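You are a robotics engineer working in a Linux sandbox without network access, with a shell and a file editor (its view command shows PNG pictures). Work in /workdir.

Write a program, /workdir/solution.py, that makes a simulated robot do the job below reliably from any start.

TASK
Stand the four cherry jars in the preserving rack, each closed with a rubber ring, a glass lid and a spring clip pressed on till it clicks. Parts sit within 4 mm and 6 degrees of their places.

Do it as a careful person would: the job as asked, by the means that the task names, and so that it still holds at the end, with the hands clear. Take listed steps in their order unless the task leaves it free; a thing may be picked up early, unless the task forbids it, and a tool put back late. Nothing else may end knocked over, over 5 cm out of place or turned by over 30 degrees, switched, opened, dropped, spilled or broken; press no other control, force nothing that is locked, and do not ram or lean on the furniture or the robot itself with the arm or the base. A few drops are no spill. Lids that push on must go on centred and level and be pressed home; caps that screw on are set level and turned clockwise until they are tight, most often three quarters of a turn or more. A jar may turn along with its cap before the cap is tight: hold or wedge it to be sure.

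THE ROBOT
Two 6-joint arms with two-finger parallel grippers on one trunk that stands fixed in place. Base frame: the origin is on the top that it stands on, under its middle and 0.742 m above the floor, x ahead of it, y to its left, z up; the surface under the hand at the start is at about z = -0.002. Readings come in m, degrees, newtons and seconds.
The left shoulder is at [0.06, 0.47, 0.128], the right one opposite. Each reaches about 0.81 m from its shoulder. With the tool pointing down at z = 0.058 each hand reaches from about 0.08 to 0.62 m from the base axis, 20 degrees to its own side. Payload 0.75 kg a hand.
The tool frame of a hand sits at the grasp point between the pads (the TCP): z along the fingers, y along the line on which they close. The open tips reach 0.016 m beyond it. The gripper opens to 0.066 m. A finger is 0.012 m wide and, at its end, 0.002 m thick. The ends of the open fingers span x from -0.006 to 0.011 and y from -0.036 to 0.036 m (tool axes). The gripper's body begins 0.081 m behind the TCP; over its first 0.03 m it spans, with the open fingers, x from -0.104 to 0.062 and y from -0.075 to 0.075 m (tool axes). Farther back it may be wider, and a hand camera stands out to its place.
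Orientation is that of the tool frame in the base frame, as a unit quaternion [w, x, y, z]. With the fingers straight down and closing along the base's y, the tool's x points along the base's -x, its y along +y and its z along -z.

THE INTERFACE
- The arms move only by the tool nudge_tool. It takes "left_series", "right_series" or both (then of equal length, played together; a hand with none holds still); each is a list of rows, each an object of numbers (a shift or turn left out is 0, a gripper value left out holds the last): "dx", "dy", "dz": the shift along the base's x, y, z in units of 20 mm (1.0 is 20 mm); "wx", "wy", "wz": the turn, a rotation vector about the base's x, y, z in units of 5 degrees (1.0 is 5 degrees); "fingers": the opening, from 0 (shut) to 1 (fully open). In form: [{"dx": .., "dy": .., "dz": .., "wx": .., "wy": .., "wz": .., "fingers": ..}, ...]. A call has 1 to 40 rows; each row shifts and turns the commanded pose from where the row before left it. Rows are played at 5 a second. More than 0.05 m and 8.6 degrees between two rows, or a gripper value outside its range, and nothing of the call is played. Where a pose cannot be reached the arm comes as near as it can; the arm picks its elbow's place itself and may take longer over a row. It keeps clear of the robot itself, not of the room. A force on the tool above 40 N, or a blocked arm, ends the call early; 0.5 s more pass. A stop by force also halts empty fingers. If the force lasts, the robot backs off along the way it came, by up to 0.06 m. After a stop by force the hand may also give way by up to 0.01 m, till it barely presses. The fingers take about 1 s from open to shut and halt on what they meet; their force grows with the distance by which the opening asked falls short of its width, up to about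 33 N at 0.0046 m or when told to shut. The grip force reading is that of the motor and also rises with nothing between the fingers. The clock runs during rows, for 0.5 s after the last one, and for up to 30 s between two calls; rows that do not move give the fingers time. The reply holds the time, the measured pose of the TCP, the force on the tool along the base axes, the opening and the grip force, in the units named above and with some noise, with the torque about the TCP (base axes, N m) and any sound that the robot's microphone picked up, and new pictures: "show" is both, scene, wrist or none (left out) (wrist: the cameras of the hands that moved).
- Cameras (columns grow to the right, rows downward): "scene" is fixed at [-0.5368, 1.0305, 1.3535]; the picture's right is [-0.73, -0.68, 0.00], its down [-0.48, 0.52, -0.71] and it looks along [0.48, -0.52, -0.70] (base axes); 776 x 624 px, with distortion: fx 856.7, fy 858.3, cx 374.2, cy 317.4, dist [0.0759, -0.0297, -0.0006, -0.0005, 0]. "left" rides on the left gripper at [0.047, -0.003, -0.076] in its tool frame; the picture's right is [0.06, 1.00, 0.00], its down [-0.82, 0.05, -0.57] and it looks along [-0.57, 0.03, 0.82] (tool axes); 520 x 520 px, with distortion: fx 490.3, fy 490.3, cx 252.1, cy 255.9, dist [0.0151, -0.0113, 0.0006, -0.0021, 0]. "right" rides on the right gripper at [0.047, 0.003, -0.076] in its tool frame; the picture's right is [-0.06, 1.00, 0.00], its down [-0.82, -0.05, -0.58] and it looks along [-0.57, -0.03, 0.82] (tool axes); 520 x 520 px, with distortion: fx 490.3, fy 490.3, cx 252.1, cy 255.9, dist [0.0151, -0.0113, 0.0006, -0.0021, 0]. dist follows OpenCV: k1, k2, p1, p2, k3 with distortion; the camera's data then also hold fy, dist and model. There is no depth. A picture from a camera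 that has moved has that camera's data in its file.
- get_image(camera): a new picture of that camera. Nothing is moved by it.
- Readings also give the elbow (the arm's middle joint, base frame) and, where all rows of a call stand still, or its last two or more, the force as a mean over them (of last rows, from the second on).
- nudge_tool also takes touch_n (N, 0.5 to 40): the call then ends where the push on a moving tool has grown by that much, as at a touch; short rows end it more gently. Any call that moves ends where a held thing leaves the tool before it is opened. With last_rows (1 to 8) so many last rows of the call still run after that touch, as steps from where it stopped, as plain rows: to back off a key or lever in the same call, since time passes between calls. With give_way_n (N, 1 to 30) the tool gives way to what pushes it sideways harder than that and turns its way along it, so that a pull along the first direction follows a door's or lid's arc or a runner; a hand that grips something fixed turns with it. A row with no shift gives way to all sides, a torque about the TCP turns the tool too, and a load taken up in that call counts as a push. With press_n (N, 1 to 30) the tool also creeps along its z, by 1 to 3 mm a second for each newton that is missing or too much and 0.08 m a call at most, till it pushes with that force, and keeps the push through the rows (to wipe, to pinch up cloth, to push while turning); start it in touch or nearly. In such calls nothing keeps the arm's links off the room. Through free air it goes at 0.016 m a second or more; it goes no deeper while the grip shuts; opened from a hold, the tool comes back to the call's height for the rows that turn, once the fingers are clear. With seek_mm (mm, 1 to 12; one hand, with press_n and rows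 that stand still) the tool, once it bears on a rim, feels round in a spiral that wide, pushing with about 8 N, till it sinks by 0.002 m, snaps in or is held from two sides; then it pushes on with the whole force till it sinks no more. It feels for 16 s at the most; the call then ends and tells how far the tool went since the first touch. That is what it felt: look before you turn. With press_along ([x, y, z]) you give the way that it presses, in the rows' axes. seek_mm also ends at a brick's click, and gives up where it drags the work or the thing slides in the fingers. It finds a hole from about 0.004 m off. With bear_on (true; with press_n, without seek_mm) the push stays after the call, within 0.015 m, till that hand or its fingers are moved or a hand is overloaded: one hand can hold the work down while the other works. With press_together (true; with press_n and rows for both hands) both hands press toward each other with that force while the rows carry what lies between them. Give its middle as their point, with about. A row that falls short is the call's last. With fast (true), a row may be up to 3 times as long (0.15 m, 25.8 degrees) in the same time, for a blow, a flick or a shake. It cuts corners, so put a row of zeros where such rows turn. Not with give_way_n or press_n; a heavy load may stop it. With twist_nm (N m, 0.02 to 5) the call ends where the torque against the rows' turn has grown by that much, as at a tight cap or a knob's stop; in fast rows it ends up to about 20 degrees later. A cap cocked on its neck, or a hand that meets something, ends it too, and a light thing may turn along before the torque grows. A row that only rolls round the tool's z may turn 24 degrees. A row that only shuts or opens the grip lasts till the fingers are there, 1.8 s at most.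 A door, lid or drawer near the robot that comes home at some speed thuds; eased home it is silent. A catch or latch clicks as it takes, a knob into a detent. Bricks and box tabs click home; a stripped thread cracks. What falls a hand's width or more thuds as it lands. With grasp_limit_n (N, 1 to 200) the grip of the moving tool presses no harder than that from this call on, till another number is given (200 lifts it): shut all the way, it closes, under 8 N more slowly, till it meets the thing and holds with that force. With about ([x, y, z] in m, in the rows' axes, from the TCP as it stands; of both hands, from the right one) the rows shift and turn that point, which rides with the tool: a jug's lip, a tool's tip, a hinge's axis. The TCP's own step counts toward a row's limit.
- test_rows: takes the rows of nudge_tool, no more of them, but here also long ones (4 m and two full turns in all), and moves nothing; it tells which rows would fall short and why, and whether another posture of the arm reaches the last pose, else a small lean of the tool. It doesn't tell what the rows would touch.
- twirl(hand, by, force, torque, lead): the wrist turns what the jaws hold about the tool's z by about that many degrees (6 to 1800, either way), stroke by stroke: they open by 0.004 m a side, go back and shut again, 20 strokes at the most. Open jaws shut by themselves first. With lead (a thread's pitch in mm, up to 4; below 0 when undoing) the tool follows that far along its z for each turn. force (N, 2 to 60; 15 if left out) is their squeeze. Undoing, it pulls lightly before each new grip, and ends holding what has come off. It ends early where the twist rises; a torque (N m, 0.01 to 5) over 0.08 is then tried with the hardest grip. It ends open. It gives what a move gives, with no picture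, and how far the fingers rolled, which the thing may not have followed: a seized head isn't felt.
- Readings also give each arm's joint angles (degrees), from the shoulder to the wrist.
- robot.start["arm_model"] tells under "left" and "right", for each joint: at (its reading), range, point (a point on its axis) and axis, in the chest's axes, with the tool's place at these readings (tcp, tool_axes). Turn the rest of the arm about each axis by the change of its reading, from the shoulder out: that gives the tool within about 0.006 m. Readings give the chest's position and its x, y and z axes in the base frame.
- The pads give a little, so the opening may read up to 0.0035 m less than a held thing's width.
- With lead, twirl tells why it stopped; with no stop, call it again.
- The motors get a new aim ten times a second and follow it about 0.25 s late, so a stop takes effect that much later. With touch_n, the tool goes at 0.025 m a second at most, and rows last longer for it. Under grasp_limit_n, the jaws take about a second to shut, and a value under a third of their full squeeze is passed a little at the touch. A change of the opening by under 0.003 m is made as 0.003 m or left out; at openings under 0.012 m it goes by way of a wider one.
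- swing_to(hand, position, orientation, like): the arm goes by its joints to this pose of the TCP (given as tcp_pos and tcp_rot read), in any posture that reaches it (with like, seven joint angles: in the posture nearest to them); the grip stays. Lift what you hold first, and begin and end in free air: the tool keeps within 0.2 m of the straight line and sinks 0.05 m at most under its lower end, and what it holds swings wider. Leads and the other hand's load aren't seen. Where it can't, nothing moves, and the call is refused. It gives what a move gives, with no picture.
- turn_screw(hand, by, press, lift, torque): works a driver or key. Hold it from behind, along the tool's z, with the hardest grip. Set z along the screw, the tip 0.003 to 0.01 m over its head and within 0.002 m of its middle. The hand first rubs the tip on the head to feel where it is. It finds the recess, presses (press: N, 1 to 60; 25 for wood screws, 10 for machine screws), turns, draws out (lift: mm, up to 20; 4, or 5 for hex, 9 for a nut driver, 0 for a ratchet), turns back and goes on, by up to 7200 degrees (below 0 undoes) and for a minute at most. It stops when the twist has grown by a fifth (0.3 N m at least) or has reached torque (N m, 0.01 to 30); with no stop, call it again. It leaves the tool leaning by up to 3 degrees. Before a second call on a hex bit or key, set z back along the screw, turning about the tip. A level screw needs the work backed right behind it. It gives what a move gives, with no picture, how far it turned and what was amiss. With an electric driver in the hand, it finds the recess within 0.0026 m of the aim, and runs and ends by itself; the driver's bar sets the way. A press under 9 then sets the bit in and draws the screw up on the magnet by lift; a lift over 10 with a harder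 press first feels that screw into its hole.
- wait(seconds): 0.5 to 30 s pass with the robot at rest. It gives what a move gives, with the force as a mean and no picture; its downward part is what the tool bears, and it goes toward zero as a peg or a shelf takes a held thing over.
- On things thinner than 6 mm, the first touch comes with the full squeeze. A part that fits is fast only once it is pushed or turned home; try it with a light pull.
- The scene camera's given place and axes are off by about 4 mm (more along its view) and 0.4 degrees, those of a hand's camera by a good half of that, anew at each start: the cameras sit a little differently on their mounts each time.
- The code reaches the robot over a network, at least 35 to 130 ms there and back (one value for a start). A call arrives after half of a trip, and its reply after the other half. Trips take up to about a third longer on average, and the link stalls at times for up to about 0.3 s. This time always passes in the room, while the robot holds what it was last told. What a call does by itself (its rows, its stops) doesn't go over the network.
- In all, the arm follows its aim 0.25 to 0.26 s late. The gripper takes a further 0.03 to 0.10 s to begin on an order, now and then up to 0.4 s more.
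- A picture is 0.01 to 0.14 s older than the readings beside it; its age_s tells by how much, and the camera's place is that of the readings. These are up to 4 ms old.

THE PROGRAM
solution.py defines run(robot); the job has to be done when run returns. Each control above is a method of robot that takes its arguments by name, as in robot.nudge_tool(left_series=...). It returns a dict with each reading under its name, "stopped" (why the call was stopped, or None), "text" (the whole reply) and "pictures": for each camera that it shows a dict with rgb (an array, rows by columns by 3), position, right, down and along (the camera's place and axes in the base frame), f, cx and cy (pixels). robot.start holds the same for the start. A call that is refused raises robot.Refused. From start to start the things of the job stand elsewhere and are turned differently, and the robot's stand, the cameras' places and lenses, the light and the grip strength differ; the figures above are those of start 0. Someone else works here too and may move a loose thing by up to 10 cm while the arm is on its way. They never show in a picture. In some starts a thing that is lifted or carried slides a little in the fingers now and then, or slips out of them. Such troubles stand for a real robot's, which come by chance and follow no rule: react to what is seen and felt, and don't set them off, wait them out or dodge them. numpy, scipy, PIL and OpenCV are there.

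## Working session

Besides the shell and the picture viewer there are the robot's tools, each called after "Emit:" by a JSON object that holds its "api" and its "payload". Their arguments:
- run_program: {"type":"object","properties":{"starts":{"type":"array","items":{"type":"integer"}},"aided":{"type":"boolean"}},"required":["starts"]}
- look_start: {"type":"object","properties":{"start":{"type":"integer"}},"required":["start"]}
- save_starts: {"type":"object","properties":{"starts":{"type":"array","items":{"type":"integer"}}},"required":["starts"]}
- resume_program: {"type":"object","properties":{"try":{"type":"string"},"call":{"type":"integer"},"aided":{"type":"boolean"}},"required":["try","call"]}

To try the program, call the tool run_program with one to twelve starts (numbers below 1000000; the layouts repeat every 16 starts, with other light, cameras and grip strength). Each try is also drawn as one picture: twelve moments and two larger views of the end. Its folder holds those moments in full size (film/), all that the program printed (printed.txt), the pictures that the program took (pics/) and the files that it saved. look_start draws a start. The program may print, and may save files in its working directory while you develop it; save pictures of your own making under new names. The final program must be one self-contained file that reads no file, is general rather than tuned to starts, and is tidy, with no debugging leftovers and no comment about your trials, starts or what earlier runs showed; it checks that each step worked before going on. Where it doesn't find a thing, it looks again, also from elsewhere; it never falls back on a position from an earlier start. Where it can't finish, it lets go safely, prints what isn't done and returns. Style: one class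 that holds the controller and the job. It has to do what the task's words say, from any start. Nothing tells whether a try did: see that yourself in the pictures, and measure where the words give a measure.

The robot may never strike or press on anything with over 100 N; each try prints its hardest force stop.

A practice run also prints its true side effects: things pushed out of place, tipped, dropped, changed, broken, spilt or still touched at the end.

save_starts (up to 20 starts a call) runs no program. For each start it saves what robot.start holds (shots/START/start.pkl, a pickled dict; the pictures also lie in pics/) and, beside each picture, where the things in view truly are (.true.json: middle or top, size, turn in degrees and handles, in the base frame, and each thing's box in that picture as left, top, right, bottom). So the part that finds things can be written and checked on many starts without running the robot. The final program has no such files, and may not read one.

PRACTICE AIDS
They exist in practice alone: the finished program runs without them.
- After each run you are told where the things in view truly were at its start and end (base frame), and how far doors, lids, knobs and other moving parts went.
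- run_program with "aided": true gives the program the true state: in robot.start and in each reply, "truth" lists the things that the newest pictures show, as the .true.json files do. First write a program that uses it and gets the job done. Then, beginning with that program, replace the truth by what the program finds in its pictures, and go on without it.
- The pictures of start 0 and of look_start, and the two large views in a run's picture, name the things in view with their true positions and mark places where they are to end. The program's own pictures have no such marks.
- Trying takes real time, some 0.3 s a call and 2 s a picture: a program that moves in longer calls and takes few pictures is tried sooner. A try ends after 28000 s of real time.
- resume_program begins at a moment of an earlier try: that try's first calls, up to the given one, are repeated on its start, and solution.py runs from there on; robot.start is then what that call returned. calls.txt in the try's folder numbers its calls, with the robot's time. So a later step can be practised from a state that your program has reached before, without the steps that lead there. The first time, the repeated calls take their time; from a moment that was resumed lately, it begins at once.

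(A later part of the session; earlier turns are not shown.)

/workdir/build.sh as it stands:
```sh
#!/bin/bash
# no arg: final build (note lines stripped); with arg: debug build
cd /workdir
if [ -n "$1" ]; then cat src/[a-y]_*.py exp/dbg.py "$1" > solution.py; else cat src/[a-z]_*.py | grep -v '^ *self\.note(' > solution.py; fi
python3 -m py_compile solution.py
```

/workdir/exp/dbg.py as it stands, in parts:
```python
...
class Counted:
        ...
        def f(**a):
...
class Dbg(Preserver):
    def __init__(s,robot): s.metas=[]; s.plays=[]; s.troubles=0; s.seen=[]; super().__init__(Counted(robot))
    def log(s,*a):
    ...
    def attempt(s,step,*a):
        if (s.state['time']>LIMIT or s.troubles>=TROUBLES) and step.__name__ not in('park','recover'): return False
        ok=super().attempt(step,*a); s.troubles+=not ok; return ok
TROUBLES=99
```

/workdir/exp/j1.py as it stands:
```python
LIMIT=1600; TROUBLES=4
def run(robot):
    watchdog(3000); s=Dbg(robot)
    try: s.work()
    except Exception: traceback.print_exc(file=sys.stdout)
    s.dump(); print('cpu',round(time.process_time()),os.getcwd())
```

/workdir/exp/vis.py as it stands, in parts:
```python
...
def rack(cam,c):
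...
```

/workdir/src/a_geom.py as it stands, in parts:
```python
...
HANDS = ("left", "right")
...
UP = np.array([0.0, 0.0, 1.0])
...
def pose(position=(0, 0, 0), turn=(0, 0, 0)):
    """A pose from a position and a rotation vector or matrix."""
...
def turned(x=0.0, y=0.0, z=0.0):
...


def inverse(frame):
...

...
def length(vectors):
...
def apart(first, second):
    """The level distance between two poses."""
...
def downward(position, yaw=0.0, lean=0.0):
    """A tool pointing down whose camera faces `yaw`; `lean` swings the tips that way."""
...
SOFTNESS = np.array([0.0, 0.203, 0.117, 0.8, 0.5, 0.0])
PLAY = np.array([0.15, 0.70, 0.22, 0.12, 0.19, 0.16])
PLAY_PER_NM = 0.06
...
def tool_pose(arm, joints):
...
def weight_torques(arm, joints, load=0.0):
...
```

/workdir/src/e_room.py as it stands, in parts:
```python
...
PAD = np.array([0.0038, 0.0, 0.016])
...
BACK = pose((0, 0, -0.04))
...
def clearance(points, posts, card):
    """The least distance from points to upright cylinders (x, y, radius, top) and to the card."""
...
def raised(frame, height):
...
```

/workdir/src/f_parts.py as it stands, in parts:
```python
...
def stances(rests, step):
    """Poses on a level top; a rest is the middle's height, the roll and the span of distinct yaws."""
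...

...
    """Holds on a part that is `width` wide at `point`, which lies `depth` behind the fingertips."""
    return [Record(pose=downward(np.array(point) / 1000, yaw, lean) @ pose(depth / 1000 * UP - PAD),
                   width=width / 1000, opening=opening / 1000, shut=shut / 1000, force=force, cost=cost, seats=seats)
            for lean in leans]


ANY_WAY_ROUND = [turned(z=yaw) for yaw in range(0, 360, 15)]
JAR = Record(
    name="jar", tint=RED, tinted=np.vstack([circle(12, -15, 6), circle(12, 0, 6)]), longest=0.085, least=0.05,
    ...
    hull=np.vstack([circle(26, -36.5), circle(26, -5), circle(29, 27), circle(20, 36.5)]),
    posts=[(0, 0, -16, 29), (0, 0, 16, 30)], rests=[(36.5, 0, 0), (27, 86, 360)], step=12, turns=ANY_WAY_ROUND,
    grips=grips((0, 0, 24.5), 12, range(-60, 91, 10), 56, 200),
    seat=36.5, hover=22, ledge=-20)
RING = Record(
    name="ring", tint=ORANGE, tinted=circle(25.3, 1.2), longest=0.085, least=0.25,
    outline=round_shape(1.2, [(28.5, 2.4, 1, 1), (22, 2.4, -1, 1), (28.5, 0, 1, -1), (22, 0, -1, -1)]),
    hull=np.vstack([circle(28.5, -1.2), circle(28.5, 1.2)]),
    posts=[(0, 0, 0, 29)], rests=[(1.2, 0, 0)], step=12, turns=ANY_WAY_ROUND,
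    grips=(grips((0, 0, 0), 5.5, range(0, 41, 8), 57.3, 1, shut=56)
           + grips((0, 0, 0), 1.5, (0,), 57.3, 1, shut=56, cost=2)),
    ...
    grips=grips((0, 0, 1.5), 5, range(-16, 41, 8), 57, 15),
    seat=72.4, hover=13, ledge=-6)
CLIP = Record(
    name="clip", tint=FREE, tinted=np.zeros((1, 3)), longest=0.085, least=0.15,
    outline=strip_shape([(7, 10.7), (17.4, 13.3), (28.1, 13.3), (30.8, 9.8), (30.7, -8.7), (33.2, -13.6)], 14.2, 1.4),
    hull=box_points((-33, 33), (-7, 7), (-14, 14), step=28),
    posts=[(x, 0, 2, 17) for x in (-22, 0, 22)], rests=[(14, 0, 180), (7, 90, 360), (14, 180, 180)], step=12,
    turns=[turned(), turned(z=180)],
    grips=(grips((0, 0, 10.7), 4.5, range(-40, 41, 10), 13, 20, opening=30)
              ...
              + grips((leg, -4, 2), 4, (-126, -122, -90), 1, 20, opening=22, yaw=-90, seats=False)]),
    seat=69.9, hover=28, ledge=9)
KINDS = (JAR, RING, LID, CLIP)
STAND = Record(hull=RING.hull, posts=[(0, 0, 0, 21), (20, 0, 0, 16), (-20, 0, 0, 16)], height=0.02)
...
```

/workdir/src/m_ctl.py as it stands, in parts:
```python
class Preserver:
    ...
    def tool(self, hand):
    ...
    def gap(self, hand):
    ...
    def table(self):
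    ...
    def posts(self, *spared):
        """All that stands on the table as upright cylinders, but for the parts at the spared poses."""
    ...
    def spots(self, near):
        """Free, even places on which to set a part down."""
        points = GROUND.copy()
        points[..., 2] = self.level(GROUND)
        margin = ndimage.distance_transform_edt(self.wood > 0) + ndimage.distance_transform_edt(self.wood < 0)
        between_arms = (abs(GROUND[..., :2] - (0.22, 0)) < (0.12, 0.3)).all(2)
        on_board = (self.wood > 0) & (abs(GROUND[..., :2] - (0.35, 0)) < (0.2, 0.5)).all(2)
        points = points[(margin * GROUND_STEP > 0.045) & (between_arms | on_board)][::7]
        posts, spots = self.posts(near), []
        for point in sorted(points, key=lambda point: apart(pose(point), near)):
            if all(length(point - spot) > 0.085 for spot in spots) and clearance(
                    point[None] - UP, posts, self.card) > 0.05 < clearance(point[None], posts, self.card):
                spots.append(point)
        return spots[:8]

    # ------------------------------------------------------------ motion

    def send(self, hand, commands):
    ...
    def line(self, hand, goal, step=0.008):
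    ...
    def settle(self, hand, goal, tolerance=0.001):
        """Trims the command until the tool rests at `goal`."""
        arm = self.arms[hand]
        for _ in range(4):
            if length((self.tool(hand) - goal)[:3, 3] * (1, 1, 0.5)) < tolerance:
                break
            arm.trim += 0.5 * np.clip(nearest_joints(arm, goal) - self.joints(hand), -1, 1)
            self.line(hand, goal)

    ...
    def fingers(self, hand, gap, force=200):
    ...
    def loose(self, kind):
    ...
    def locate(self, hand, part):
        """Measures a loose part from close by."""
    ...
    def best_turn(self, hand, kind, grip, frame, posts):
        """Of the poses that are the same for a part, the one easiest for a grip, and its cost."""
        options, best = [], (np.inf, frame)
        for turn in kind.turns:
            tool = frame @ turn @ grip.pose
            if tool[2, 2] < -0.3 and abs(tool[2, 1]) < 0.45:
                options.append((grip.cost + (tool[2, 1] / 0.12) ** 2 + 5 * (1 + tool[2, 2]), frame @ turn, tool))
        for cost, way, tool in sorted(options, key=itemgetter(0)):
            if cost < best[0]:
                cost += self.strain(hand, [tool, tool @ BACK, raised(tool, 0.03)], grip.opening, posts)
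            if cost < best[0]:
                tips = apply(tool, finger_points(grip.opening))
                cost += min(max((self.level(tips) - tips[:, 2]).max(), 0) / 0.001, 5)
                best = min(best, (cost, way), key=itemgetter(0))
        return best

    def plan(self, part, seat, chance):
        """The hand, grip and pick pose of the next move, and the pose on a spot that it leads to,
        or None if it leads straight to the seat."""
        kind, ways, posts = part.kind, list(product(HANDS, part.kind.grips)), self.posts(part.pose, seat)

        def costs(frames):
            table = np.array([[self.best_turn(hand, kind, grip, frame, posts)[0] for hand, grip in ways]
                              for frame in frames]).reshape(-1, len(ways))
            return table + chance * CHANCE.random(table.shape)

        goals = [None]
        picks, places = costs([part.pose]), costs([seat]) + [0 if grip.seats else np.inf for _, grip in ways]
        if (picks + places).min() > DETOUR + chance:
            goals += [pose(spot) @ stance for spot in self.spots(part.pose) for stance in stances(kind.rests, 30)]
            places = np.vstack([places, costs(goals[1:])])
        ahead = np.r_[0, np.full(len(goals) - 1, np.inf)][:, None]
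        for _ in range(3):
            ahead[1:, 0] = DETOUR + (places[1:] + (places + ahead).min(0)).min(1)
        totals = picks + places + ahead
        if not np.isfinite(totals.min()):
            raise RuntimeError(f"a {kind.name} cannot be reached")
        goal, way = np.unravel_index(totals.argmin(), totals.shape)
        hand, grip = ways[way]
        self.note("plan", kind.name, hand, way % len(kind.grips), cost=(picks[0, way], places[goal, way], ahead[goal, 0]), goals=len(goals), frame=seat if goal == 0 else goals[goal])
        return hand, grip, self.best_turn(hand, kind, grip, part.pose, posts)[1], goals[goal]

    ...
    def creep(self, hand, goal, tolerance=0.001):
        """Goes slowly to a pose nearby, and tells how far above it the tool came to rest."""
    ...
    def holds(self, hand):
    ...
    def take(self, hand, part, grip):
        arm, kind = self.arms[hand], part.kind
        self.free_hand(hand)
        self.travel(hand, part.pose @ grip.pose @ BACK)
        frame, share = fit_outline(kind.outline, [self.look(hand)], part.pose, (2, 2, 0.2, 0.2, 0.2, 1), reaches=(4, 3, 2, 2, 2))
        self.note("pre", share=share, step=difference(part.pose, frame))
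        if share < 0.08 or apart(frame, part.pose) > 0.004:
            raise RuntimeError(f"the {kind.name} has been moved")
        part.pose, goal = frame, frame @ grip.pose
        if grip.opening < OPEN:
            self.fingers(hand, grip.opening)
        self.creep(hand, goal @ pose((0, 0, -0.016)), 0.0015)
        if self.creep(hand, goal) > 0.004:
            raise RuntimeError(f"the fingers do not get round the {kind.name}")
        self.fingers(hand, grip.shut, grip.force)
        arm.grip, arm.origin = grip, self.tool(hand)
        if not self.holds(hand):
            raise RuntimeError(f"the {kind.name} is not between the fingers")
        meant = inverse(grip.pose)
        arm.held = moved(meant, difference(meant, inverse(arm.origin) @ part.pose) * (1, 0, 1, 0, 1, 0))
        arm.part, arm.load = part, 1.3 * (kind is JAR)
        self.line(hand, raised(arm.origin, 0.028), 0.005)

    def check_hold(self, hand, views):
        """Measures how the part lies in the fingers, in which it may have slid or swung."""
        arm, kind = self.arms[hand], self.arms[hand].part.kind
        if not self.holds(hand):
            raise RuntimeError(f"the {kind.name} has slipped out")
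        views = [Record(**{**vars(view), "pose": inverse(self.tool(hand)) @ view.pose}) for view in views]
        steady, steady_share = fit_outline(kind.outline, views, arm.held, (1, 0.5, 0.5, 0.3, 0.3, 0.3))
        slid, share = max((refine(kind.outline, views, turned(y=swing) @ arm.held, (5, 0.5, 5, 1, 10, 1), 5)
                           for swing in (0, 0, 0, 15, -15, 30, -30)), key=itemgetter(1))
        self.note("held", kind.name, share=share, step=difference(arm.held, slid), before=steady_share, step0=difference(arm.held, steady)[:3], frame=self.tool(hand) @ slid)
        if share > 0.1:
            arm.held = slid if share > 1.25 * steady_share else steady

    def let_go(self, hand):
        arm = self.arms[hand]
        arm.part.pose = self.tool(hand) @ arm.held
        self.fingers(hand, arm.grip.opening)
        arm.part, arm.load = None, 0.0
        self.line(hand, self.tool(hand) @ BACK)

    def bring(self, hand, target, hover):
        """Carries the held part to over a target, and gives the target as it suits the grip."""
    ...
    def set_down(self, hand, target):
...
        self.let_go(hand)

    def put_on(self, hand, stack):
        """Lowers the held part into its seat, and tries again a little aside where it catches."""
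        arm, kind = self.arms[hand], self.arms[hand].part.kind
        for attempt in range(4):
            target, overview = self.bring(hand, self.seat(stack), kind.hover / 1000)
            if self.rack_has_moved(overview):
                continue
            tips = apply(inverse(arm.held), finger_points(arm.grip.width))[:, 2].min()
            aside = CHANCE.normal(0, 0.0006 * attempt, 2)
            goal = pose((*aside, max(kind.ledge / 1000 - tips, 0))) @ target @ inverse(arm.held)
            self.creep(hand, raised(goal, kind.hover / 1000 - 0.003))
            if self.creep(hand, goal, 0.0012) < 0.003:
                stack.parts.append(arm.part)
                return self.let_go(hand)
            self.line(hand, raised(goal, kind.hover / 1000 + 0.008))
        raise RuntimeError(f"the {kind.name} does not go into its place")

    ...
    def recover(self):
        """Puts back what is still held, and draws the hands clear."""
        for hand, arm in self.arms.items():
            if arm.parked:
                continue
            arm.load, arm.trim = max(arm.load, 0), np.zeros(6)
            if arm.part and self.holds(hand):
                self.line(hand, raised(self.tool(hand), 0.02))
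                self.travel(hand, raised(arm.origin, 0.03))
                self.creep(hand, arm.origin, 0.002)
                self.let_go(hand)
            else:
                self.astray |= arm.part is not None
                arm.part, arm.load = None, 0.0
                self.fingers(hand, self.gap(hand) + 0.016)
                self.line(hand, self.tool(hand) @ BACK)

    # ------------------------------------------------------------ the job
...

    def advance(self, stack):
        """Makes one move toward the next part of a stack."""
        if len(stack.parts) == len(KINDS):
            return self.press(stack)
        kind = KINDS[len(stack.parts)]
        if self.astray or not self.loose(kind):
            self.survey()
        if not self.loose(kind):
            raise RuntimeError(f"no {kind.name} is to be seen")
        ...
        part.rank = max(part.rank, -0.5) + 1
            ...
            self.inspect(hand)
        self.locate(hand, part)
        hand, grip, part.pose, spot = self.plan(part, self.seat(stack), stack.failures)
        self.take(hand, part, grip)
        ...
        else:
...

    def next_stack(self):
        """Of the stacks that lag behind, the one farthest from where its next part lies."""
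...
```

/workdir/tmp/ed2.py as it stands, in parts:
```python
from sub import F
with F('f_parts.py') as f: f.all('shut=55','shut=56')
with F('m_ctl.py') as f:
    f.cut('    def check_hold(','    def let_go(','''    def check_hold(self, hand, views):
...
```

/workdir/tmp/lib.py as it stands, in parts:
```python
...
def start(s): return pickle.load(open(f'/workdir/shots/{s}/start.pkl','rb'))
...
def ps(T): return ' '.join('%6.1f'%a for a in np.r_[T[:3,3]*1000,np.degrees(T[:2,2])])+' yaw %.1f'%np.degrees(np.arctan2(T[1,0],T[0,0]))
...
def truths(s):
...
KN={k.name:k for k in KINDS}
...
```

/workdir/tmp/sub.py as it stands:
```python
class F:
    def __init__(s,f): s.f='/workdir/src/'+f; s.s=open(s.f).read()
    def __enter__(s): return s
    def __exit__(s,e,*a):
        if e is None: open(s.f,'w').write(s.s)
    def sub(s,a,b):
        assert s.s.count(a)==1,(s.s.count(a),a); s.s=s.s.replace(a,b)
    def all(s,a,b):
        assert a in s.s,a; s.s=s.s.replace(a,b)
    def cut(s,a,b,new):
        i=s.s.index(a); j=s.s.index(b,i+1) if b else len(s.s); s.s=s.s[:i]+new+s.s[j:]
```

Emit:
{"api": "resume_program", "payload": {"try": "015_start9", "call": 87, "aided": true}}

```text
start 9: the program ran to its end; ended at 378 s after 133 calls; force stops 0; side effects: none; picture: runs/019_start9/film.png
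truly, at the start (base frame, m): preserving rack middle [0.334, 0.03, 0.056], turned -91.0 degrees; cherry jar middle [0.444, 0.179, 0.043], turned 9.0 degrees; rubber ring middle [0.246, -0.15, 0.024], turned -91.0 degrees; glass lid middle [0.44, -0.426, 0.005], turned -50.0 degrees; cherry jar middle [0.42, 0.312, 0.043], turned 3.0 degrees; rubber ring middle [0.245, -0.248, 0.024], turned -91.0 degrees; glass lid middle [0.353, -0.261, 0.013], turned -110.0 degrees; cherry jar middle [0.405, 0.514, 0.026], turned -13.0 degrees; rubber ring middle [0.244, -0.346, 0.024], turned -91.0 degrees; glass lid middle [0.403, -0.159, 0.013], turned -43.0 degrees; cherry jar middle [0.328, 0.21, 0.043], turned -97.0 degrees; rubber ring middle [0.341, -0.152, 0.024], turned -91.0 degrees; glass lid middle [0.328, -0.412, 0.01], turned -177.0 degrees; spring clip middle [0.231, 0.418, 0.014], turned 146.0 degrees; spring clip middle [0.231, 0.299, 0.014], turned 74.0 degrees; spring clip middle [0.146, 0.197, 0.006], turned -134.0 degrees
truly, at the end (base frame, m): preserving rack middle [0.334, 0.03, 0.056], turned -91.0 degrees; cherry jar middle [0.444, 0.179, 0.043], turned 9.0 degrees; rubber ring middle [0.247, -0.15, 0.024], turned -89.0 degrees; glass lid middle [0.44, -0.426, 0.005], turned -50.0 degrees; cherry jar middle [0.42, 0.312, 0.043], turned 3.0 degrees; glass lid middle [0.353, -0.261, 0.013], turned -110.0 degrees; cherry jar middle [0.405, 0.514, 0.026], turned -13.0 degrees; rubber ring middle [0.244, -0.347, 0.024], turned -90.0 degrees; glass lid middle [0.403, -0.159, 0.013], turned -43.0 degrees; cherry jar middle [0.33, 0.209, 0.043], turned -96.0 degrees; rubber ring middle [0.342, -0.148, 0.025], turned -94.0 degrees; glass lid middle [0.328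, -0.412, 0.01], turned -177.0 degrees; spring clip middle [0.231, 0.418, 0.014], turned 146.0 degrees; spring clip middle [0.231, 0.299, 0.014], turned 74.0 degrees; spring clip middle [0.146, 0.197, 0.006], turned -134.0 degrees; spring clip middle [0.313, 0.329, 0.014], turned 59.0 degrees
```

```bash
cd /workdir && cut -d' ' -f4- runs/019_start9/log.txt
```

```text
v2 jar 6 57.0/15.6 57.3/4.4
v2 jar 11 56.6/15.3 57.1/4.8
v2 jar 14 54.7/12.4 55.0/3.6
v2 jar 17 53.6/15.5 54.1/4.0
v2 jar 21 53.1/12.8 53.4/4.0
v2 jar 26 52.2/12.4 52.5/3.9
v2 jar 32 51.0/12.4 51.2/4.1
v2 jar 6 56.8/12.7 57.1/3.7
v7 v7 13 0 56.2 yaw94 57.0/0.1 d14.2 | 57.0/0.0 0.73 [0.2 4.0 6.5 1.0] | 56.0/0.1 0.76 [-0.2 11.9 10.6 1.2] | 56.0/0.1 0.04 [1.8 11.6 -1.3 3.0] | 56.0/0.1 0.05 [2.4 12.2 -0.9 5.0]
v12 v12 13 24 56.2 yaw-98 57.0/0.2 d13.1 | 57.0/0.1 0.64 [1.8 5.0 0.2 -0.3] | 57.0/0.1 0.18 [1.6 12.4 4.9 4.6] | 57.0/0.1 0.02 [-3.5 -3.1 2.1 -7.8] | 57.0/0.1 0.03 [-1.7 -2.0 -0.3 -7.8]
v17 v17 13 24 56.6 yaw97 57.0/0.1 d11.3 | 57.0/0.1 0.69 [3.2 5.0 0.3 0.2] | 57.0/0.0 0.15 [0.7 11.7 -3.1 10.4] | 57.0/0.1 0.01 [-0.1 4.9 0.1 0] | 57.0/0.0 0.08 [-1.0 9.6 -0.6 5.5]
v22 v22 13 0 56.6 yaw-94 57.1/0.0 d14.6 | 57.1/0.0 0.71 [-0.7 5.5 6.6 -0.2] | 57.1/0.0 0.73 [0.1 11.1 8.8 -0.1] | 57.1/0.1 0.21 [2.8 15.1 -4.3 11.4] | 57.1/0.1 0.02 [-5.0 0.9 -6.1 -2.2]
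v23 bad 0
v28 v28 13 16 56.9 yaw97 56.2/0.1 d13.5 | 56.2/0.0 0.74 [0.7 0.5 -0.2 -9.3] | 56.2/0.1 0.75 [0.7 1.3 0.2 -15.9] | 56.2/0.0 0.64 [0.8 1.2 0.2 -15.9] | 56.2/0.1 0.63 [0.9 0.9 0.2 -15.7]
```

```bash
cd /workdir
cd tmp && cat > ed3.py <<'E'
from sub import F
with F('f_parts.py') as f:
    f.cut('def grips(','ANY_WAY_ROUND','''def grips(point, depth, leans, width, force, opening=66, shut=0, yaw=0, cost=0.0, seats=True):
    """Holds on a part that is `width` wide at `point`, which lies `depth` behind the fingertips."""
    return [Record(pose=downward(np.array(point) / 1000, yaw, lean) @ pose(depth / 1000 * UP - PAD),
                   width=width / 1000, opening=opening / 1000, shut=shut / 1000, force=force, cost=cost, seats=seats)
            for lean in leans]


''')
    f.cut('    grips=grips((0, 0, 24.5)','RING =','''    grips=(grips((0, 0, 3), 5, range(-60, 91, 10), 52, 200)
           + grips((0, 0, 24.5), 7, range(-60, 91, 15), 56, 200, cost=3)),
    seat=36.5, hover=22, ledge=-20, drop=0)
''')
    f.cut('    grips=(grips((0, 0, 0), 5.5','LID =','''    # A squeezed ring binds on its peg, so it comes off lying loose on the pads' upper edges.
    grips=(grips((0, 0, 0), 14, (0,), 55, 1, shut=54.8)
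           + grips((0, 25.2, 0), 1.2, (0,), 6, 15, opening=20)),
    seat=65.2, hover=16, ledge=-0.7, drop=9.5)
''')
    f.sub('ledge=-6)','ledge=-6, drop=0)'); f.sub('ledge=9)','ledge=9, drop=0)')
with F('m_ctl.py') as f:
    f.sub('abs(tool[2, 1]) < 0.45','abs(tool[2, 1]) < 0.6')
E
python3 ed3.py; grep -n "stands" ../src/m_ctl.py
```

```text
16:        self.parts, self.stands, self.mirages = [], [], []
57:        """All that stands on the table as upright cylinders, but for the parts at the spared poses."""
63:        return np.array(posts + [post for part in standing + self.stands for post in posts_for(part)])
257:        self.stands += [Record(kind=STAND, pose=pose(ring.pose[:3, 3])) for ring in self.loose(RING)
```

```bash
cd /workdir/tmp && cat > q4.py <<'E'
from lib import *
for run in ('015_start1','015_start7','015_start9'):
    P=pickle.load(open(f'../runs/{run}/plays.pkl','rb')); arms,_=pickle.load(open(f'../runs/{run}/cal.pkl','rb'))
    for h in HANDS:
        a=arms[h]; Q=[p for p in P if p.hand==h and 'recover' not in p.tag and p.call<305]
        e=np.array([p.joints-p.command for p in Q]); tq=np.array([weight_torques(a,p.joints,p.load) for p in Q]); se=np.array([p.sense for p in Q])
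        r0=e-(SOFTNESS*tq-se*(PLAY+PLAY_PER_NM*abs(tq))); co=[]; r1=[]
        for j in range(6):
            A=np.c_[tq[:,j],-se[:,j],np.ones(len(Q))]; x=np.linalg.solve(A.T@A+np.diag([1,.01,.01]),A.T@r0[:,j]); co.append(x); r1.append(r0[:,j]-A@x)
        co=np.array(co); r1=np.array(r1).T
        d0=np.array([(tool_pose(a,p.joints)-tool_pose(a,p.joints-r))[:3,3]*1000 for p,r in zip(Q,r0)]); d1=np.array([(tool_pose(a,p.joints)-tool_pose(a,p.joints-r))[:3,3]*1000 for p,r in zip(Q,r1)])
        rms=lambda x:np.sqrt((x**2).mean(0)).round(2)
        print(run,h,len(Q),'rms',rms(r0),rms(r1),'mm',rms(d0),rms(d1)); print('    dS',co[:,0].round(3),'dP',co[:,1].round(2),'off',co[:,2].round(2))
E
OMP_NUM_THREADS=1 python3 q4.py; cat ../runs/015*/log.txt | grep "creep take\|creep put" | awk '{print $6}' | sort | uniq -c
```

```text
015_start1 left 93 rms [0.13 0.23 0.28 0.17 0.25 0.21] [0.12 0.18 0.26 0.13 0.24 0.17] mm [0.63 0.78 1.05] [0.57 0.6  1.01]
    dS [ 0.    -0.039  0.239 -0.032 -0.36   0.006] dP [-0.03 -0.02 -0.03 -0.04  0.03 -0.08] off [-0.02  0.1  -0.73  0.11  0.02 -0.1 ]
015_start1 right 55 rms [0.13 0.21 0.29 0.11 0.21 0.2 ] [0.12 0.17 0.27 0.1  0.18 0.19] mm [0.72 0.85 1.27] [0.67 0.76 1.2 ]
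    dS [ 0.    -0.056  0.132 -0.125 -0.339 -0.016] dP [ 0.   -0.06  0.05 -0.04 -0.03 -0.01] off [-0.04  0.23 -0.35 -0.04 -0.09 -0.06]
015_start7 left 92 rms [0.19 0.39 0.45 0.16 0.26 0.26] [0.18 0.31 0.38 0.16 0.26 0.25] mm [1.38 1.23 2.19] [1.11 1.1  2.13]
    dS [ 0.     0.012 -0.207 -0.129  0.185  0.102] dP [ 0.04  0.06 -0.06 -0.01 -0.01  0.  ] off [ 0.02  0.15  0.44 -0.03 -0.02 -0.07]
015_start7 right 55 rms [0.22 0.23 0.3  0.14 0.23 0.24] [0.19 0.22 0.3  0.14 0.23 0.21] mm [1.04 1.15 1.11] [1.04 1.01 1.05]
    dS [ 0.    -0.024 -0.032 -0.131 -0.04  -0.024] dP [ 0.04 -0.01 -0.02 -0.03 -0.   -0.01] off [ 0.1   0.16  0.09 -0.   -0.03  0.11]
015_start9 left 81 rms [0.15 0.23 0.35 0.15 0.24 0.21] [0.13 0.21 0.29 0.15 0.24 0.2 ] mm [0.86 1.14 1.28] [0.85 0.77 1.2 ]
    dS [ 0.    -0.    -0.225 -0.04   0.195  0.073] dP [ 0.    0.04  0.11 -0.   -0.01  0.06] off [-0.06  0.09  0.66 -0.03  0.01  0.01]
015_start9 right 64 rms [0.13 0.23 0.24 0.13 0.2  0.23] [0.13 0.2  0.24 0.13 0.19 0.23] mm [0.72 0.77 1.3 ] [0.64 0.73 1.07]
    dS [ 0.    -0.047 -0.016  0.002 -0.223  0.012] dP [ 0.01 -0.11 -0.02 -0.03 -0.    0.03] off [-0.02  0.19  0.03 -0.01 -0.01 -0.  ]
     46 1
     18 2
      6 3
      2 4
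      2 5
```

```bash
cd /workdir/tmp && cat > ed4.py <<'E'
from sub import F
with F('f_parts.py') as f:
    f.sub('55, 1, shut=54.8)','55, 1, shut=54.8, cost=4)')
    f.sub('1.2, (0,), 6, 15, opening=20)','1.2, range(-16, 17, 8), 6, 15, opening=20)')
    f.sub('drop=9.5','drop=10')
with F('m_ctl.py') as f:
    f.sub('max(), 0) / 0.001, 5)','max(), 0) / 0.001, 13)')
    f.sub('''        if not self.holds(hand):
            raise RuntimeError(f"the {kind.name} has slipped out")
        views = [Record''','''        views = [Record''')
    f.sub('''        if share > 0.1:
            arm.held''','''        if not self.holds(hand) or kind is RING and max(share, steady_share) < 0.15:
            arm.part, self.astray = None, True
            raise RuntimeError(f"the {kind.name} has slipped out")
        if share > 0.1:
            arm.held''')
    f.sub('''        self.creep(hand, self.bring(hand, target, 0.012)[0] @ inverse(self.arms[hand].held))''','''        arm = self.arms[hand]
        target, _ = self.bring(hand, raised(target, arm.part.kind.drop / 1000), 0.012)
        self.creep(hand, target @ inverse(arm.held))''')
    f.sub('max(kind.ledge / 1000 - tips, 0))','max(kind.ledge / 1000 - tips, kind.drop / 1000))')
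    f.sub('''        arm.part.pose = self.tool(hand) @ arm.held
''','''        arm.part.pose = raised(self.tool(hand) @ arm.held, -arm.part.kind.drop / 1000)
''')
    f.sub('''                self.fingers(hand, self.gap(hand) + 0.016)
                self.line(hand, self.tool(hand) @ BACK)''','''                self.fingers(hand, self.gap(hand) + 0.016)
                if self.tool(hand)[2, 3] < self.table() + 0.11:
                    self.line(hand, self.tool(hand) @ BACK)''')
E
python3 ed4.py; cd ..; sed -i "s/not in('park','recover')/!='park' and not(step.__name__=='recover' and s.fresh)/; s/s.troubles+=not ok; return ok/s.troubles+=not ok; s.fresh=not ok; return ok/; s/s.troubles=0;/s.troubles=0; s.fresh=False;/" exp/dbg.py; cat tmp/p1.py
```

```text
from lib import *
class P(Preserver):
    def note(s,*a,**k): s.last=(a,k); a[0]=="survey" and print(*a)
for st in map(int,sys.argv[1:]):
    s=P(Record(start=start(st))); tr=truths(st); r=[t for t in tr if 'rack' in t['name']][0]
    s.rack=pose((*r['centre'][:2],r['foot_top_z'][0]+0.008),(0,0,(r['yaw']+45)%90-45))
    if os.path.exists(f'../runs/010_start{st}'):
        v=V(f'010_start{st}'); s.rack=v[0].rack0
        s.card=candidates(CARD,v[:20],[s.rack[:3,3]+(x,y,-0.008) for x in (0.14,0.22) for y in (-0.08,0,0.08)])[0][1]
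        it=iter(v[20:]); s.travel=s.park=s.free_hand=lambda *a:None
        def look(h):
            x=next(it); votes=wood_votes(x,GROUND+s.rack[2,3]*UP); s.wood+=0.4*(votes-abs(votes)*s.wood); return x
        s.look=look; t=time.time(); s.survey(); print(st,'survey',round(time.time()-t))
    else: continue
    for _ in range(40):
        k=s.next_stack()
        if k is None: break
        if len(k.parts)==4: k.clicked=True; continue
        kind=KINDS[len(k.parts)]; part=min(s.loose(kind),key=lambda p:p.rank); t=time.time()
        s.wood[length(GROUND[...,:2]-part.pose[:2,3])<0.04]=ndimage.grey_closing(s.wood,25)[length(GROUND[...,:2]-part.pose[:2,3])<0.04]
        try: h,g,T,spot=s.plan(part,s.seat(k),0)
        except RuntimeError as e: print('   FAIL',e,ps(part.pose),k.collar[:2,3]); spot=None
        else: print('  ',*s.last[0][1:],np.round(s.last[1]['cost'],1),s.last[1]['goals'],ps(part.pose),'->',k.collar[:2,3]*1000 if spot is None else ps(spot),'%.1fs'%(time.time()-t)) if spot is not None and sum(s.last[1]["cost"])>19 or spot is None and sum(s.last[1]["cost"])>5.5 else 0
        if spot is None: part.pose=s.seat(k); k.parts.append(part)
        else: part.pose=spot; part.rank=-1
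```

```bash
cd /workdir/tmp && cat > p2.py <<'E'
from lib import *
class P(Preserver):
    def note(s,*a,**k): s.last=(a,k)
for st in map(int,sys.argv[1:]):
    s=P(Record(start=start(st))); tr=truths(st); r=[t for t in tr if 'rack' in t['name']][0]
    s.rack=pose((*r['centre'][:2],r['foot_top_z'][0]+0.008),(0,0,(r['yaw']+45)%90-45)); s.card=pose(s.rack[:3,3]+(0.14,0,-0.008)); s.wood-=1
    for t in tr:
        k=KN.get(t['name'].split()[-1])
        if k and k is not CLIP:
            s.parts.append(Record(kind=k,pose=pose(t['centre'],(0,0,t['yaw']))@turned(x=t['tilt']),rank=apart(pose(t['centre']),s.rack)))
    s.stands=[Record(kind=STAND,pose=pose(p.pose[:3,3])) for p in s.loose(RING)]; out=[]
    for _ in range(40):
        k=s.next_stack()
        if len(k.parts)==3: break
        kind=KINDS[len(k.parts)]; part=min(s.loose(kind),key=lambda p:p.rank); t=time.time()
        try: h,g,T,spot=s.plan(part,s.seat(k),0)
        except RuntimeError as e: out.append('FAIL '+kind.name+ps(part.pose)); spot=None
        else: out.append('%s%s%d:%.0f%s'%(kind.name[0].upper(),h[0],s.last[0][3],sum(s.last[1]['cost'][:2]),'' if spot is None else '>'))
        if spot is None: part.pose=s.seat(k); k.parts.append(part)
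        else: part.pose=spot; part.rank=-1
    print(st,*out,flush=True)
E
export OMP_NUM_THREADS=1; python3 p2.py 0 1 2 3 4 5 6 7 > o1 & python3 p2.py 8 9 10 11 12 13 14 15 > o2; wait; cat o1 o2
```

```text
0 Jl5:0 Jl6:0 Jl6:0 Jl6:0 FAIL ring 351.0 -132.0   23.0    0.0    0.0 yaw -85.0 Rr0:22> Rr5:2 Rr0:22> Rr1:2 Rr0:9 Lr6:2 Lr5:2 Lr5:1 Lr3:0
1 Jl6:0 Jl6:0 Jl6:0 Jl6:0 FAIL ring 269.0 -139.0   19.0    0.0    0.0 yaw -89.0 Rr0:22> Rr5:2 Rr0:10 Rr0:9 Lr5:1 Lr5:1 Lr1:0 Lr2:0
2 Jl4:3 Jl4:1 Jl6:0 Jl5:0 Rr0:9 Rr0:9 Rr0:9 Rr0:9 FAIL lid 485.0 -203.0   11.0    0.0    0.0 yaw -141.0 Lr2:0 Lr2:0 Lr2:0
3 Jl3:5 Jl4:1 Jl5:0 Jl6:0 FAIL ring 386.0 -225.0   24.0    0.0    0.0 yaw -81.0 Rr0:9 Rr0:9 Rr0:9 Lr4:0 Lr2:0 Lr2:0 Lr1:0
4 Jl5:0 Jl6:0 Jl6:0 Jl5:0 FAIL ring 341.0 -145.0   22.0    0.0    0.0 yaw -94.0 Rr0:22> Rr5:2 Rr0:12 Rr0:9 Lr6:2 Lr5:2 Lr1:0 Lr2:0
5 Jl4:3 Jl5:0 Jl6:0 Jl6:0 Rr0:22> Rr2:1 Rr0:9 Rr0:9 Rr0:9 Lr1:0 Lr2:0 Lr2:0 Lr2:0
6 Jl6:0 Jl6:0 Jl6:0 Jl6:0 FAIL ring 323.0 -111.0   18.0    0.0    0.0 yaw -91.0 Rr0:22> Rr5:2 Rr0:11 Rr0:9 Lr6:2 Lr6:2 Lr1:0 Lr2:0
7 Jl4:3 Jl5:0 Jl6:0 Jl6:0 Rr0:22> Rr5:2 Rr0:9 Rr0:9 Rr0:9 Lr0:0 Lr1:0 Lr2:0 Lr2:0
8 Jl6:0 Jl5:0 Jl6:0 Jl6:0 Rr0:22> Rr1:2 Rr0:22> Rr4:2 Rr0:9 Rr0:9 Lr0:0 Lr0:0 Lr2:0 Lr3:0
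9 Jl5:0 Jl6:0 Jl6:0 Jl2:3 Rr0:22> Rr1:2 Rr0:22> Rr4:1 Rr0:9 Rr0:9 Lr5:1 Lr0:1 Lr3:0 Lr2:0
10 Jl4:5 Jl5:0 Jl15:0> Jl2:3 Jl6:0 Rr0:22> Rr1:3 Rr0:22> Rr4:1 Rr0:10 Rr0:9 Lr5:1 Lr0:1 Lr3:0 Lr2:0
11 Jl4:4 Jl5:0 Jl5:0 Jl6:0 Rr0:25> Rr1:2 Rr0:22> Rr4:1 Rr0:9 Rr0:10 Lr5:1 Lr0:0 Lr3:0 Lr3:0Traceback (most recent call last):
  File "/workdir/tmp/p2.py", line 15, in <module>
    kind=KINDS[len(k.parts)]; part=min(s.loose(kind),key=lambda p:p.rank); t=time.time()
                                   ~~~^^^^^^^^^^^^^^^^^^^^^^^^^^^^^^^^^^^
ValueError: min() iterable argument is empty
```

```bash
cd /workdir/tmp && python3 - <<'E'
from lib import *
for st in (2,3,12):
    for t in truths(st):
        if 'clip' not in t['name'] and (st==12 or 'jar' not in t['name']): print(st,t['name'],t['centre'],t['tilt'],t['yaw'],end=' | ')
    print()
for st in range(16):
    tr=truths(st); R=[t for t in tr if 'ring' in t['name'] and 'clip' not in t['name']]; L=[t for t in tr if 'lid' in t['name']]
    print(st,[[((np.array(l['centre'])-r['centre'])[:2]*1000).round().astype(int).tolist() for l in L if length((np.array(l['centre'])-r['centre'])[:2])<0.075] for r in R])
E
```

```text
2 preserving rack [0.294, -0.041, 0.054] 0 -87.0 | 2 rubber ring [0.288, -0.21, 0.022] 0 -84.0 | 2 glass lid [0.505, -0.4, 0.011] 0 20.0 | 2 rubber ring [0.299, -0.308, 0.022] 0 -84.0 | 2 glass lid [0.364, -0.289, 0.011] 0 85.0 | 2 rubber ring [0.31, -0.405, 0.022] 0 -84.0 | 2 glass lid [0.485, -0.203, 0.011] 0 -141.0 | 2 rubber ring [0.383, -0.2, 0.022] 0 -84.0 | 2 glass lid [0.366, -0.477, 0.003] 0 134.0 | 
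3 preserving rack [0.389, -0.047, 0.056] 0 -89.0 | 3 rubber ring [0.292, -0.24, 0.024] 0 -81.0 | 3 glass lid [0.557, -0.457, 0.01] 10 -85.0 | 3 rubber ring [0.308, -0.336, 0.024] 0 -81.0 | 3 glass lid [0.527, -0.307, 0.013] 0 37.0 | 3 rubber ring [0.323, -0.433, 0.024] 0 -81.0 | 3 glass lid [0.447, -0.209, 0.013] 0 -54.0 | 3 rubber ring [0.386, -0.225, 0.024] 0 -81.0 | 3 glass lid [0.437, -0.361, 0.013] 0 -53.0 | 
12 preserving rack [0.333, 0.041, 0.055] 0 -92.0 | 12 cherry jar [0.44, 0.206, 0.043] 0 26.0 | 12 rubber ring [0.25, -0.152, 0.023] 0 -92.0 | 12 glass lid [0.469, -0.428, 0.008] 8 -118.0 | 12 cherry jar [0.376, 0.294, 0.043] 0 -82.0 | 12 rubber ring [0.247, -0.25, 0.023] 0 -92.0 | 12 glass lid [0.353, -0.212, 0.012] 0 105.0 | 12 cherry jar [0.573, 0.428, 0.025] 86 -95.0 | 12 glass lid [0.44, -0.157, 0.012] 0 -92.0 | 12 cherry jar [0.355, 0.21, 0.043] 0 -92.0 | 12 rubber ring [0.345, -0.154, 0.023] 0 -92.0 | 12 glass lid [0.431, -0.322, 0.012] 0 175.0 | 
0 [[[43, -51]], [[34, 47]], [], []]
1 [[], [], [], [[14, -62]]]
2 [[], [[65, 19]], [], []]
3 [[], [], [], [[61, 16]]]
4 [[], [[56, 40]], [], [[-46, -51]]]
5 [[], [[62, 1]], [], []]
6 [[], [], [], [[-6, -74]]]
7 [[], [[48, -42]], [], []]
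8 [[], [], [[57, 7]], []]
9 [[], [], [], [[62, -7]]]
10 [[], [], [], []]
11 [[], [], [[8, -69]], [[-22, -54]]]
12 [[], [], [[8, -58]]]
13 [[], [], [], []]
14 [[], [], [[62, 41]], []]
15 [[], [], [], []]
```

```bash
cd /workdir/tmp && cat > ed5.py <<'E'
from sub import F
with F('f_parts.py') as f:
    f.sub('1.2, range(-16, 17, 8), 6, 15, opening=20)','1.2, range(-24, 25, 8), 6, 15, opening=20)')
    f.sub('rests=[(1.2, 0, 0)], step=12, turns=ANY_WAY_ROUND','rests=[(1.2, 0, 0)], step=12, turns=any_way_round(8)')
    f.all('turns=ANY_WAY_ROUND','turns=any_way_round(15)')
    f.sub('turns=[turned(), turned(z=180)]','turns=any_way_round(180)')
    f.sub('''ANY_WAY_ROUND = [turned(z=yaw) for yaw in range(0, 360, 15)]
''','''def any_way_round(step):
    return [turned(z=yaw) for yaw in range(0, 360, step)]


''')
with F('m_ctl.py') as f:
    f.cut('        posts, spots = self.posts(near), []','    # ---','''        posts, spots = self.posts(near), []
        for middle, count in ((near, 5), (pose((0.2, 0, 0)), 8)):
            for point in points[np.argsort(length(points - middle[:3, 3]))]:
                if len(spots) < count and all(length(point - spot) > 0.085 for spot in spots) and clearance(
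                        np.array([point, point - 0.01 * UP]), posts, self.card) > 0.05:
                    spots.append(point)
        return spots

''')
E
python3 ed5.py; sed -i 's/kind=KINDS\[len(k.parts)\]; part=min/kind=KINDS[len(k.parts)]\n        if not s.loose(kind): k.parts.append(Record(kind=kind,pose=s.seat(k))); continue\n        part=min/' p2.py; export OMP_NUM_THREADS=1; python3 p2.py 0 1 2 3 4 6 > o1 & python3 p2.py 12 13 14 15 > o2; wait; cat o1 o2
```

```text
0 Jl5:0 Jl6:0 Jl6:0 Jl6:0 Rr0:22> Rl4:0 Rr0:22> Rl4:0 Rr0:22> Rl5:1 Rr0:9 Lr6:2 Lr5:2 Lr5:1 Lr3:0
1 Jl6:0 Jl6:0 Jl6:0 Jl6:0 Rr0:23> Rl4:0 Rr0:22> Rl4:0 Rr0:10 Rr0:9 Lr5:1 Lr5:1 Lr1:0 Lr2:0
2 Jl4:3 Jl4:1 Jl6:0 Jl5:0 Rr0:9 Rr0:9 Rr0:9 Rr0:9 FAIL lid 485.0 -203.0   11.0    0.0    0.0 yaw -141.0 Lr2:0 Lr2:0 Lr2:0
3 Jl3:5 Jl4:1 Jl5:0 Jl6:0 Rr0:22> Rr3:1 Rr0:9 Rr0:9 Rr0:9 Lr4:0 Lr2:0 Lr2:0 Lr1:0
4 Jl5:0 Jl6:0 Jl6:0 Jl5:0 Rr0:22> Rl4:0 Rr0:22> Rl4:0 Rr0:12 Rr0:9 Lr6:2 Lr5:2 Lr1:0 Lr2:0
6 Jl6:0 Jl6:0 Jl6:0 Jl6:0 Rr0:22> Rl4:0 Rr0:22> Rl4:0 Rr0:11 Rr0:9 Lr6:2 Lr6:2 Lr1:0 Lr2:0
12 Jl5:0 Jl6:0 Jl6:0 Jl1:7 Rr0:25> Rl4:0 Rr0:22> Rr4:0 Rr0:22> Rl4:0 Lr5:1 Lr5:1 Lr3:0 Lr2:0
13 Jl3:5 Jl4:1 Jl5:0 Jl6:0 Rr0:10 Rr0:9 Rr0:9 Rr0:9 Lr1:4 Lr2:0 Lr2:0 Lr3:0
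14 Jl6:0 Jl6:0 Jl7:0 Jl2:3 Rr0:22> Rl4:0 Rr0:22> Rl4:0 Rr0:22> Rl4:0 Rr0:22> Rl4:0 Lr7:4 Lr7:3 Lr5:1 Lr3:0
15 Jl6:0 Jl6:0 Jl6:0 Jl6:0 Rr0:22> Rl4:0 Rr0:22> Rl4:0 Rr0:11 Rr0:9 Lr5:1 Lr5:1 Lr1:0 Lr2:0
```

```bash
cd /workdir/tmp && cat > ed6.py <<'E'
from sub import F
with F('m_ctl.py') as f:
    f.sub('''                if len(spots) < count and all(length(point - spot) > 0.085 for spot in spots) and clearance(
                        np.array([point, point - 0.01 * UP]), posts, self.card) > 0.05:''','''                alone = len(spots) < count and all(length(point - spot) > 0.085 for spot in spots)
                if alone and clearance(point[None], posts, self.card) > 0.05:''')
    f.sub('''            raise RuntimeError(f"a {kind.name} cannot be reached")''','''            self.hemmed.append(part.pose)
            raise RuntimeError(f"a {kind.name} cannot be reached")''')
    f.sub('self.parts, self.stands, self.mirages = [], [], []','self.parts, self.stands, self.mirages, self.hemmed = [], [], [], []')
    f.sub('''    def advance(self, stack):''','''    def make_room(self, hand, part):
        """Sets the nearest other loose part aside."""
        others = [other for kind in KINDS for other in self.loose(kind) if other is not part]
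        other = min(others, key=lambda other: apart(other.pose, part.pose), default=None)
        if other and apart(other.pose, part.pose) < 0.09:
            self.locate(hand, other)
            for spot in [spot for spot in self.spots(other.pose) if apart(pose(spot), part.pose) > 0.1][:1]:
                aside = pose(spot) @ stances(other.kind.rests, 30)[0]
                hand, grip, other.pose, between = self.plan(other, aside, 0)
                self.take(hand, other, grip)
                self.set_down(hand, aside if between is None else between)

    def advance(self, stack):''')
    f.sub('''        self.locate(hand, part)
        hand, grip, part.pose, spot''','''        if any(apart(part.pose, frame) < 0.02 for frame in self.hemmed):
            self.make_room(hand, part)
        self.locate(hand, part)
        hand, grip, part.pose, spot''')
E
python3 ed6.py; cd ..; sed -i 's/LIMIT=1600; TROUBLES=4/LIMIT=1800; TROUBLES=5/' exp/j1.py; ./build.sh exp/j1.py
```

```text
(no output)
```

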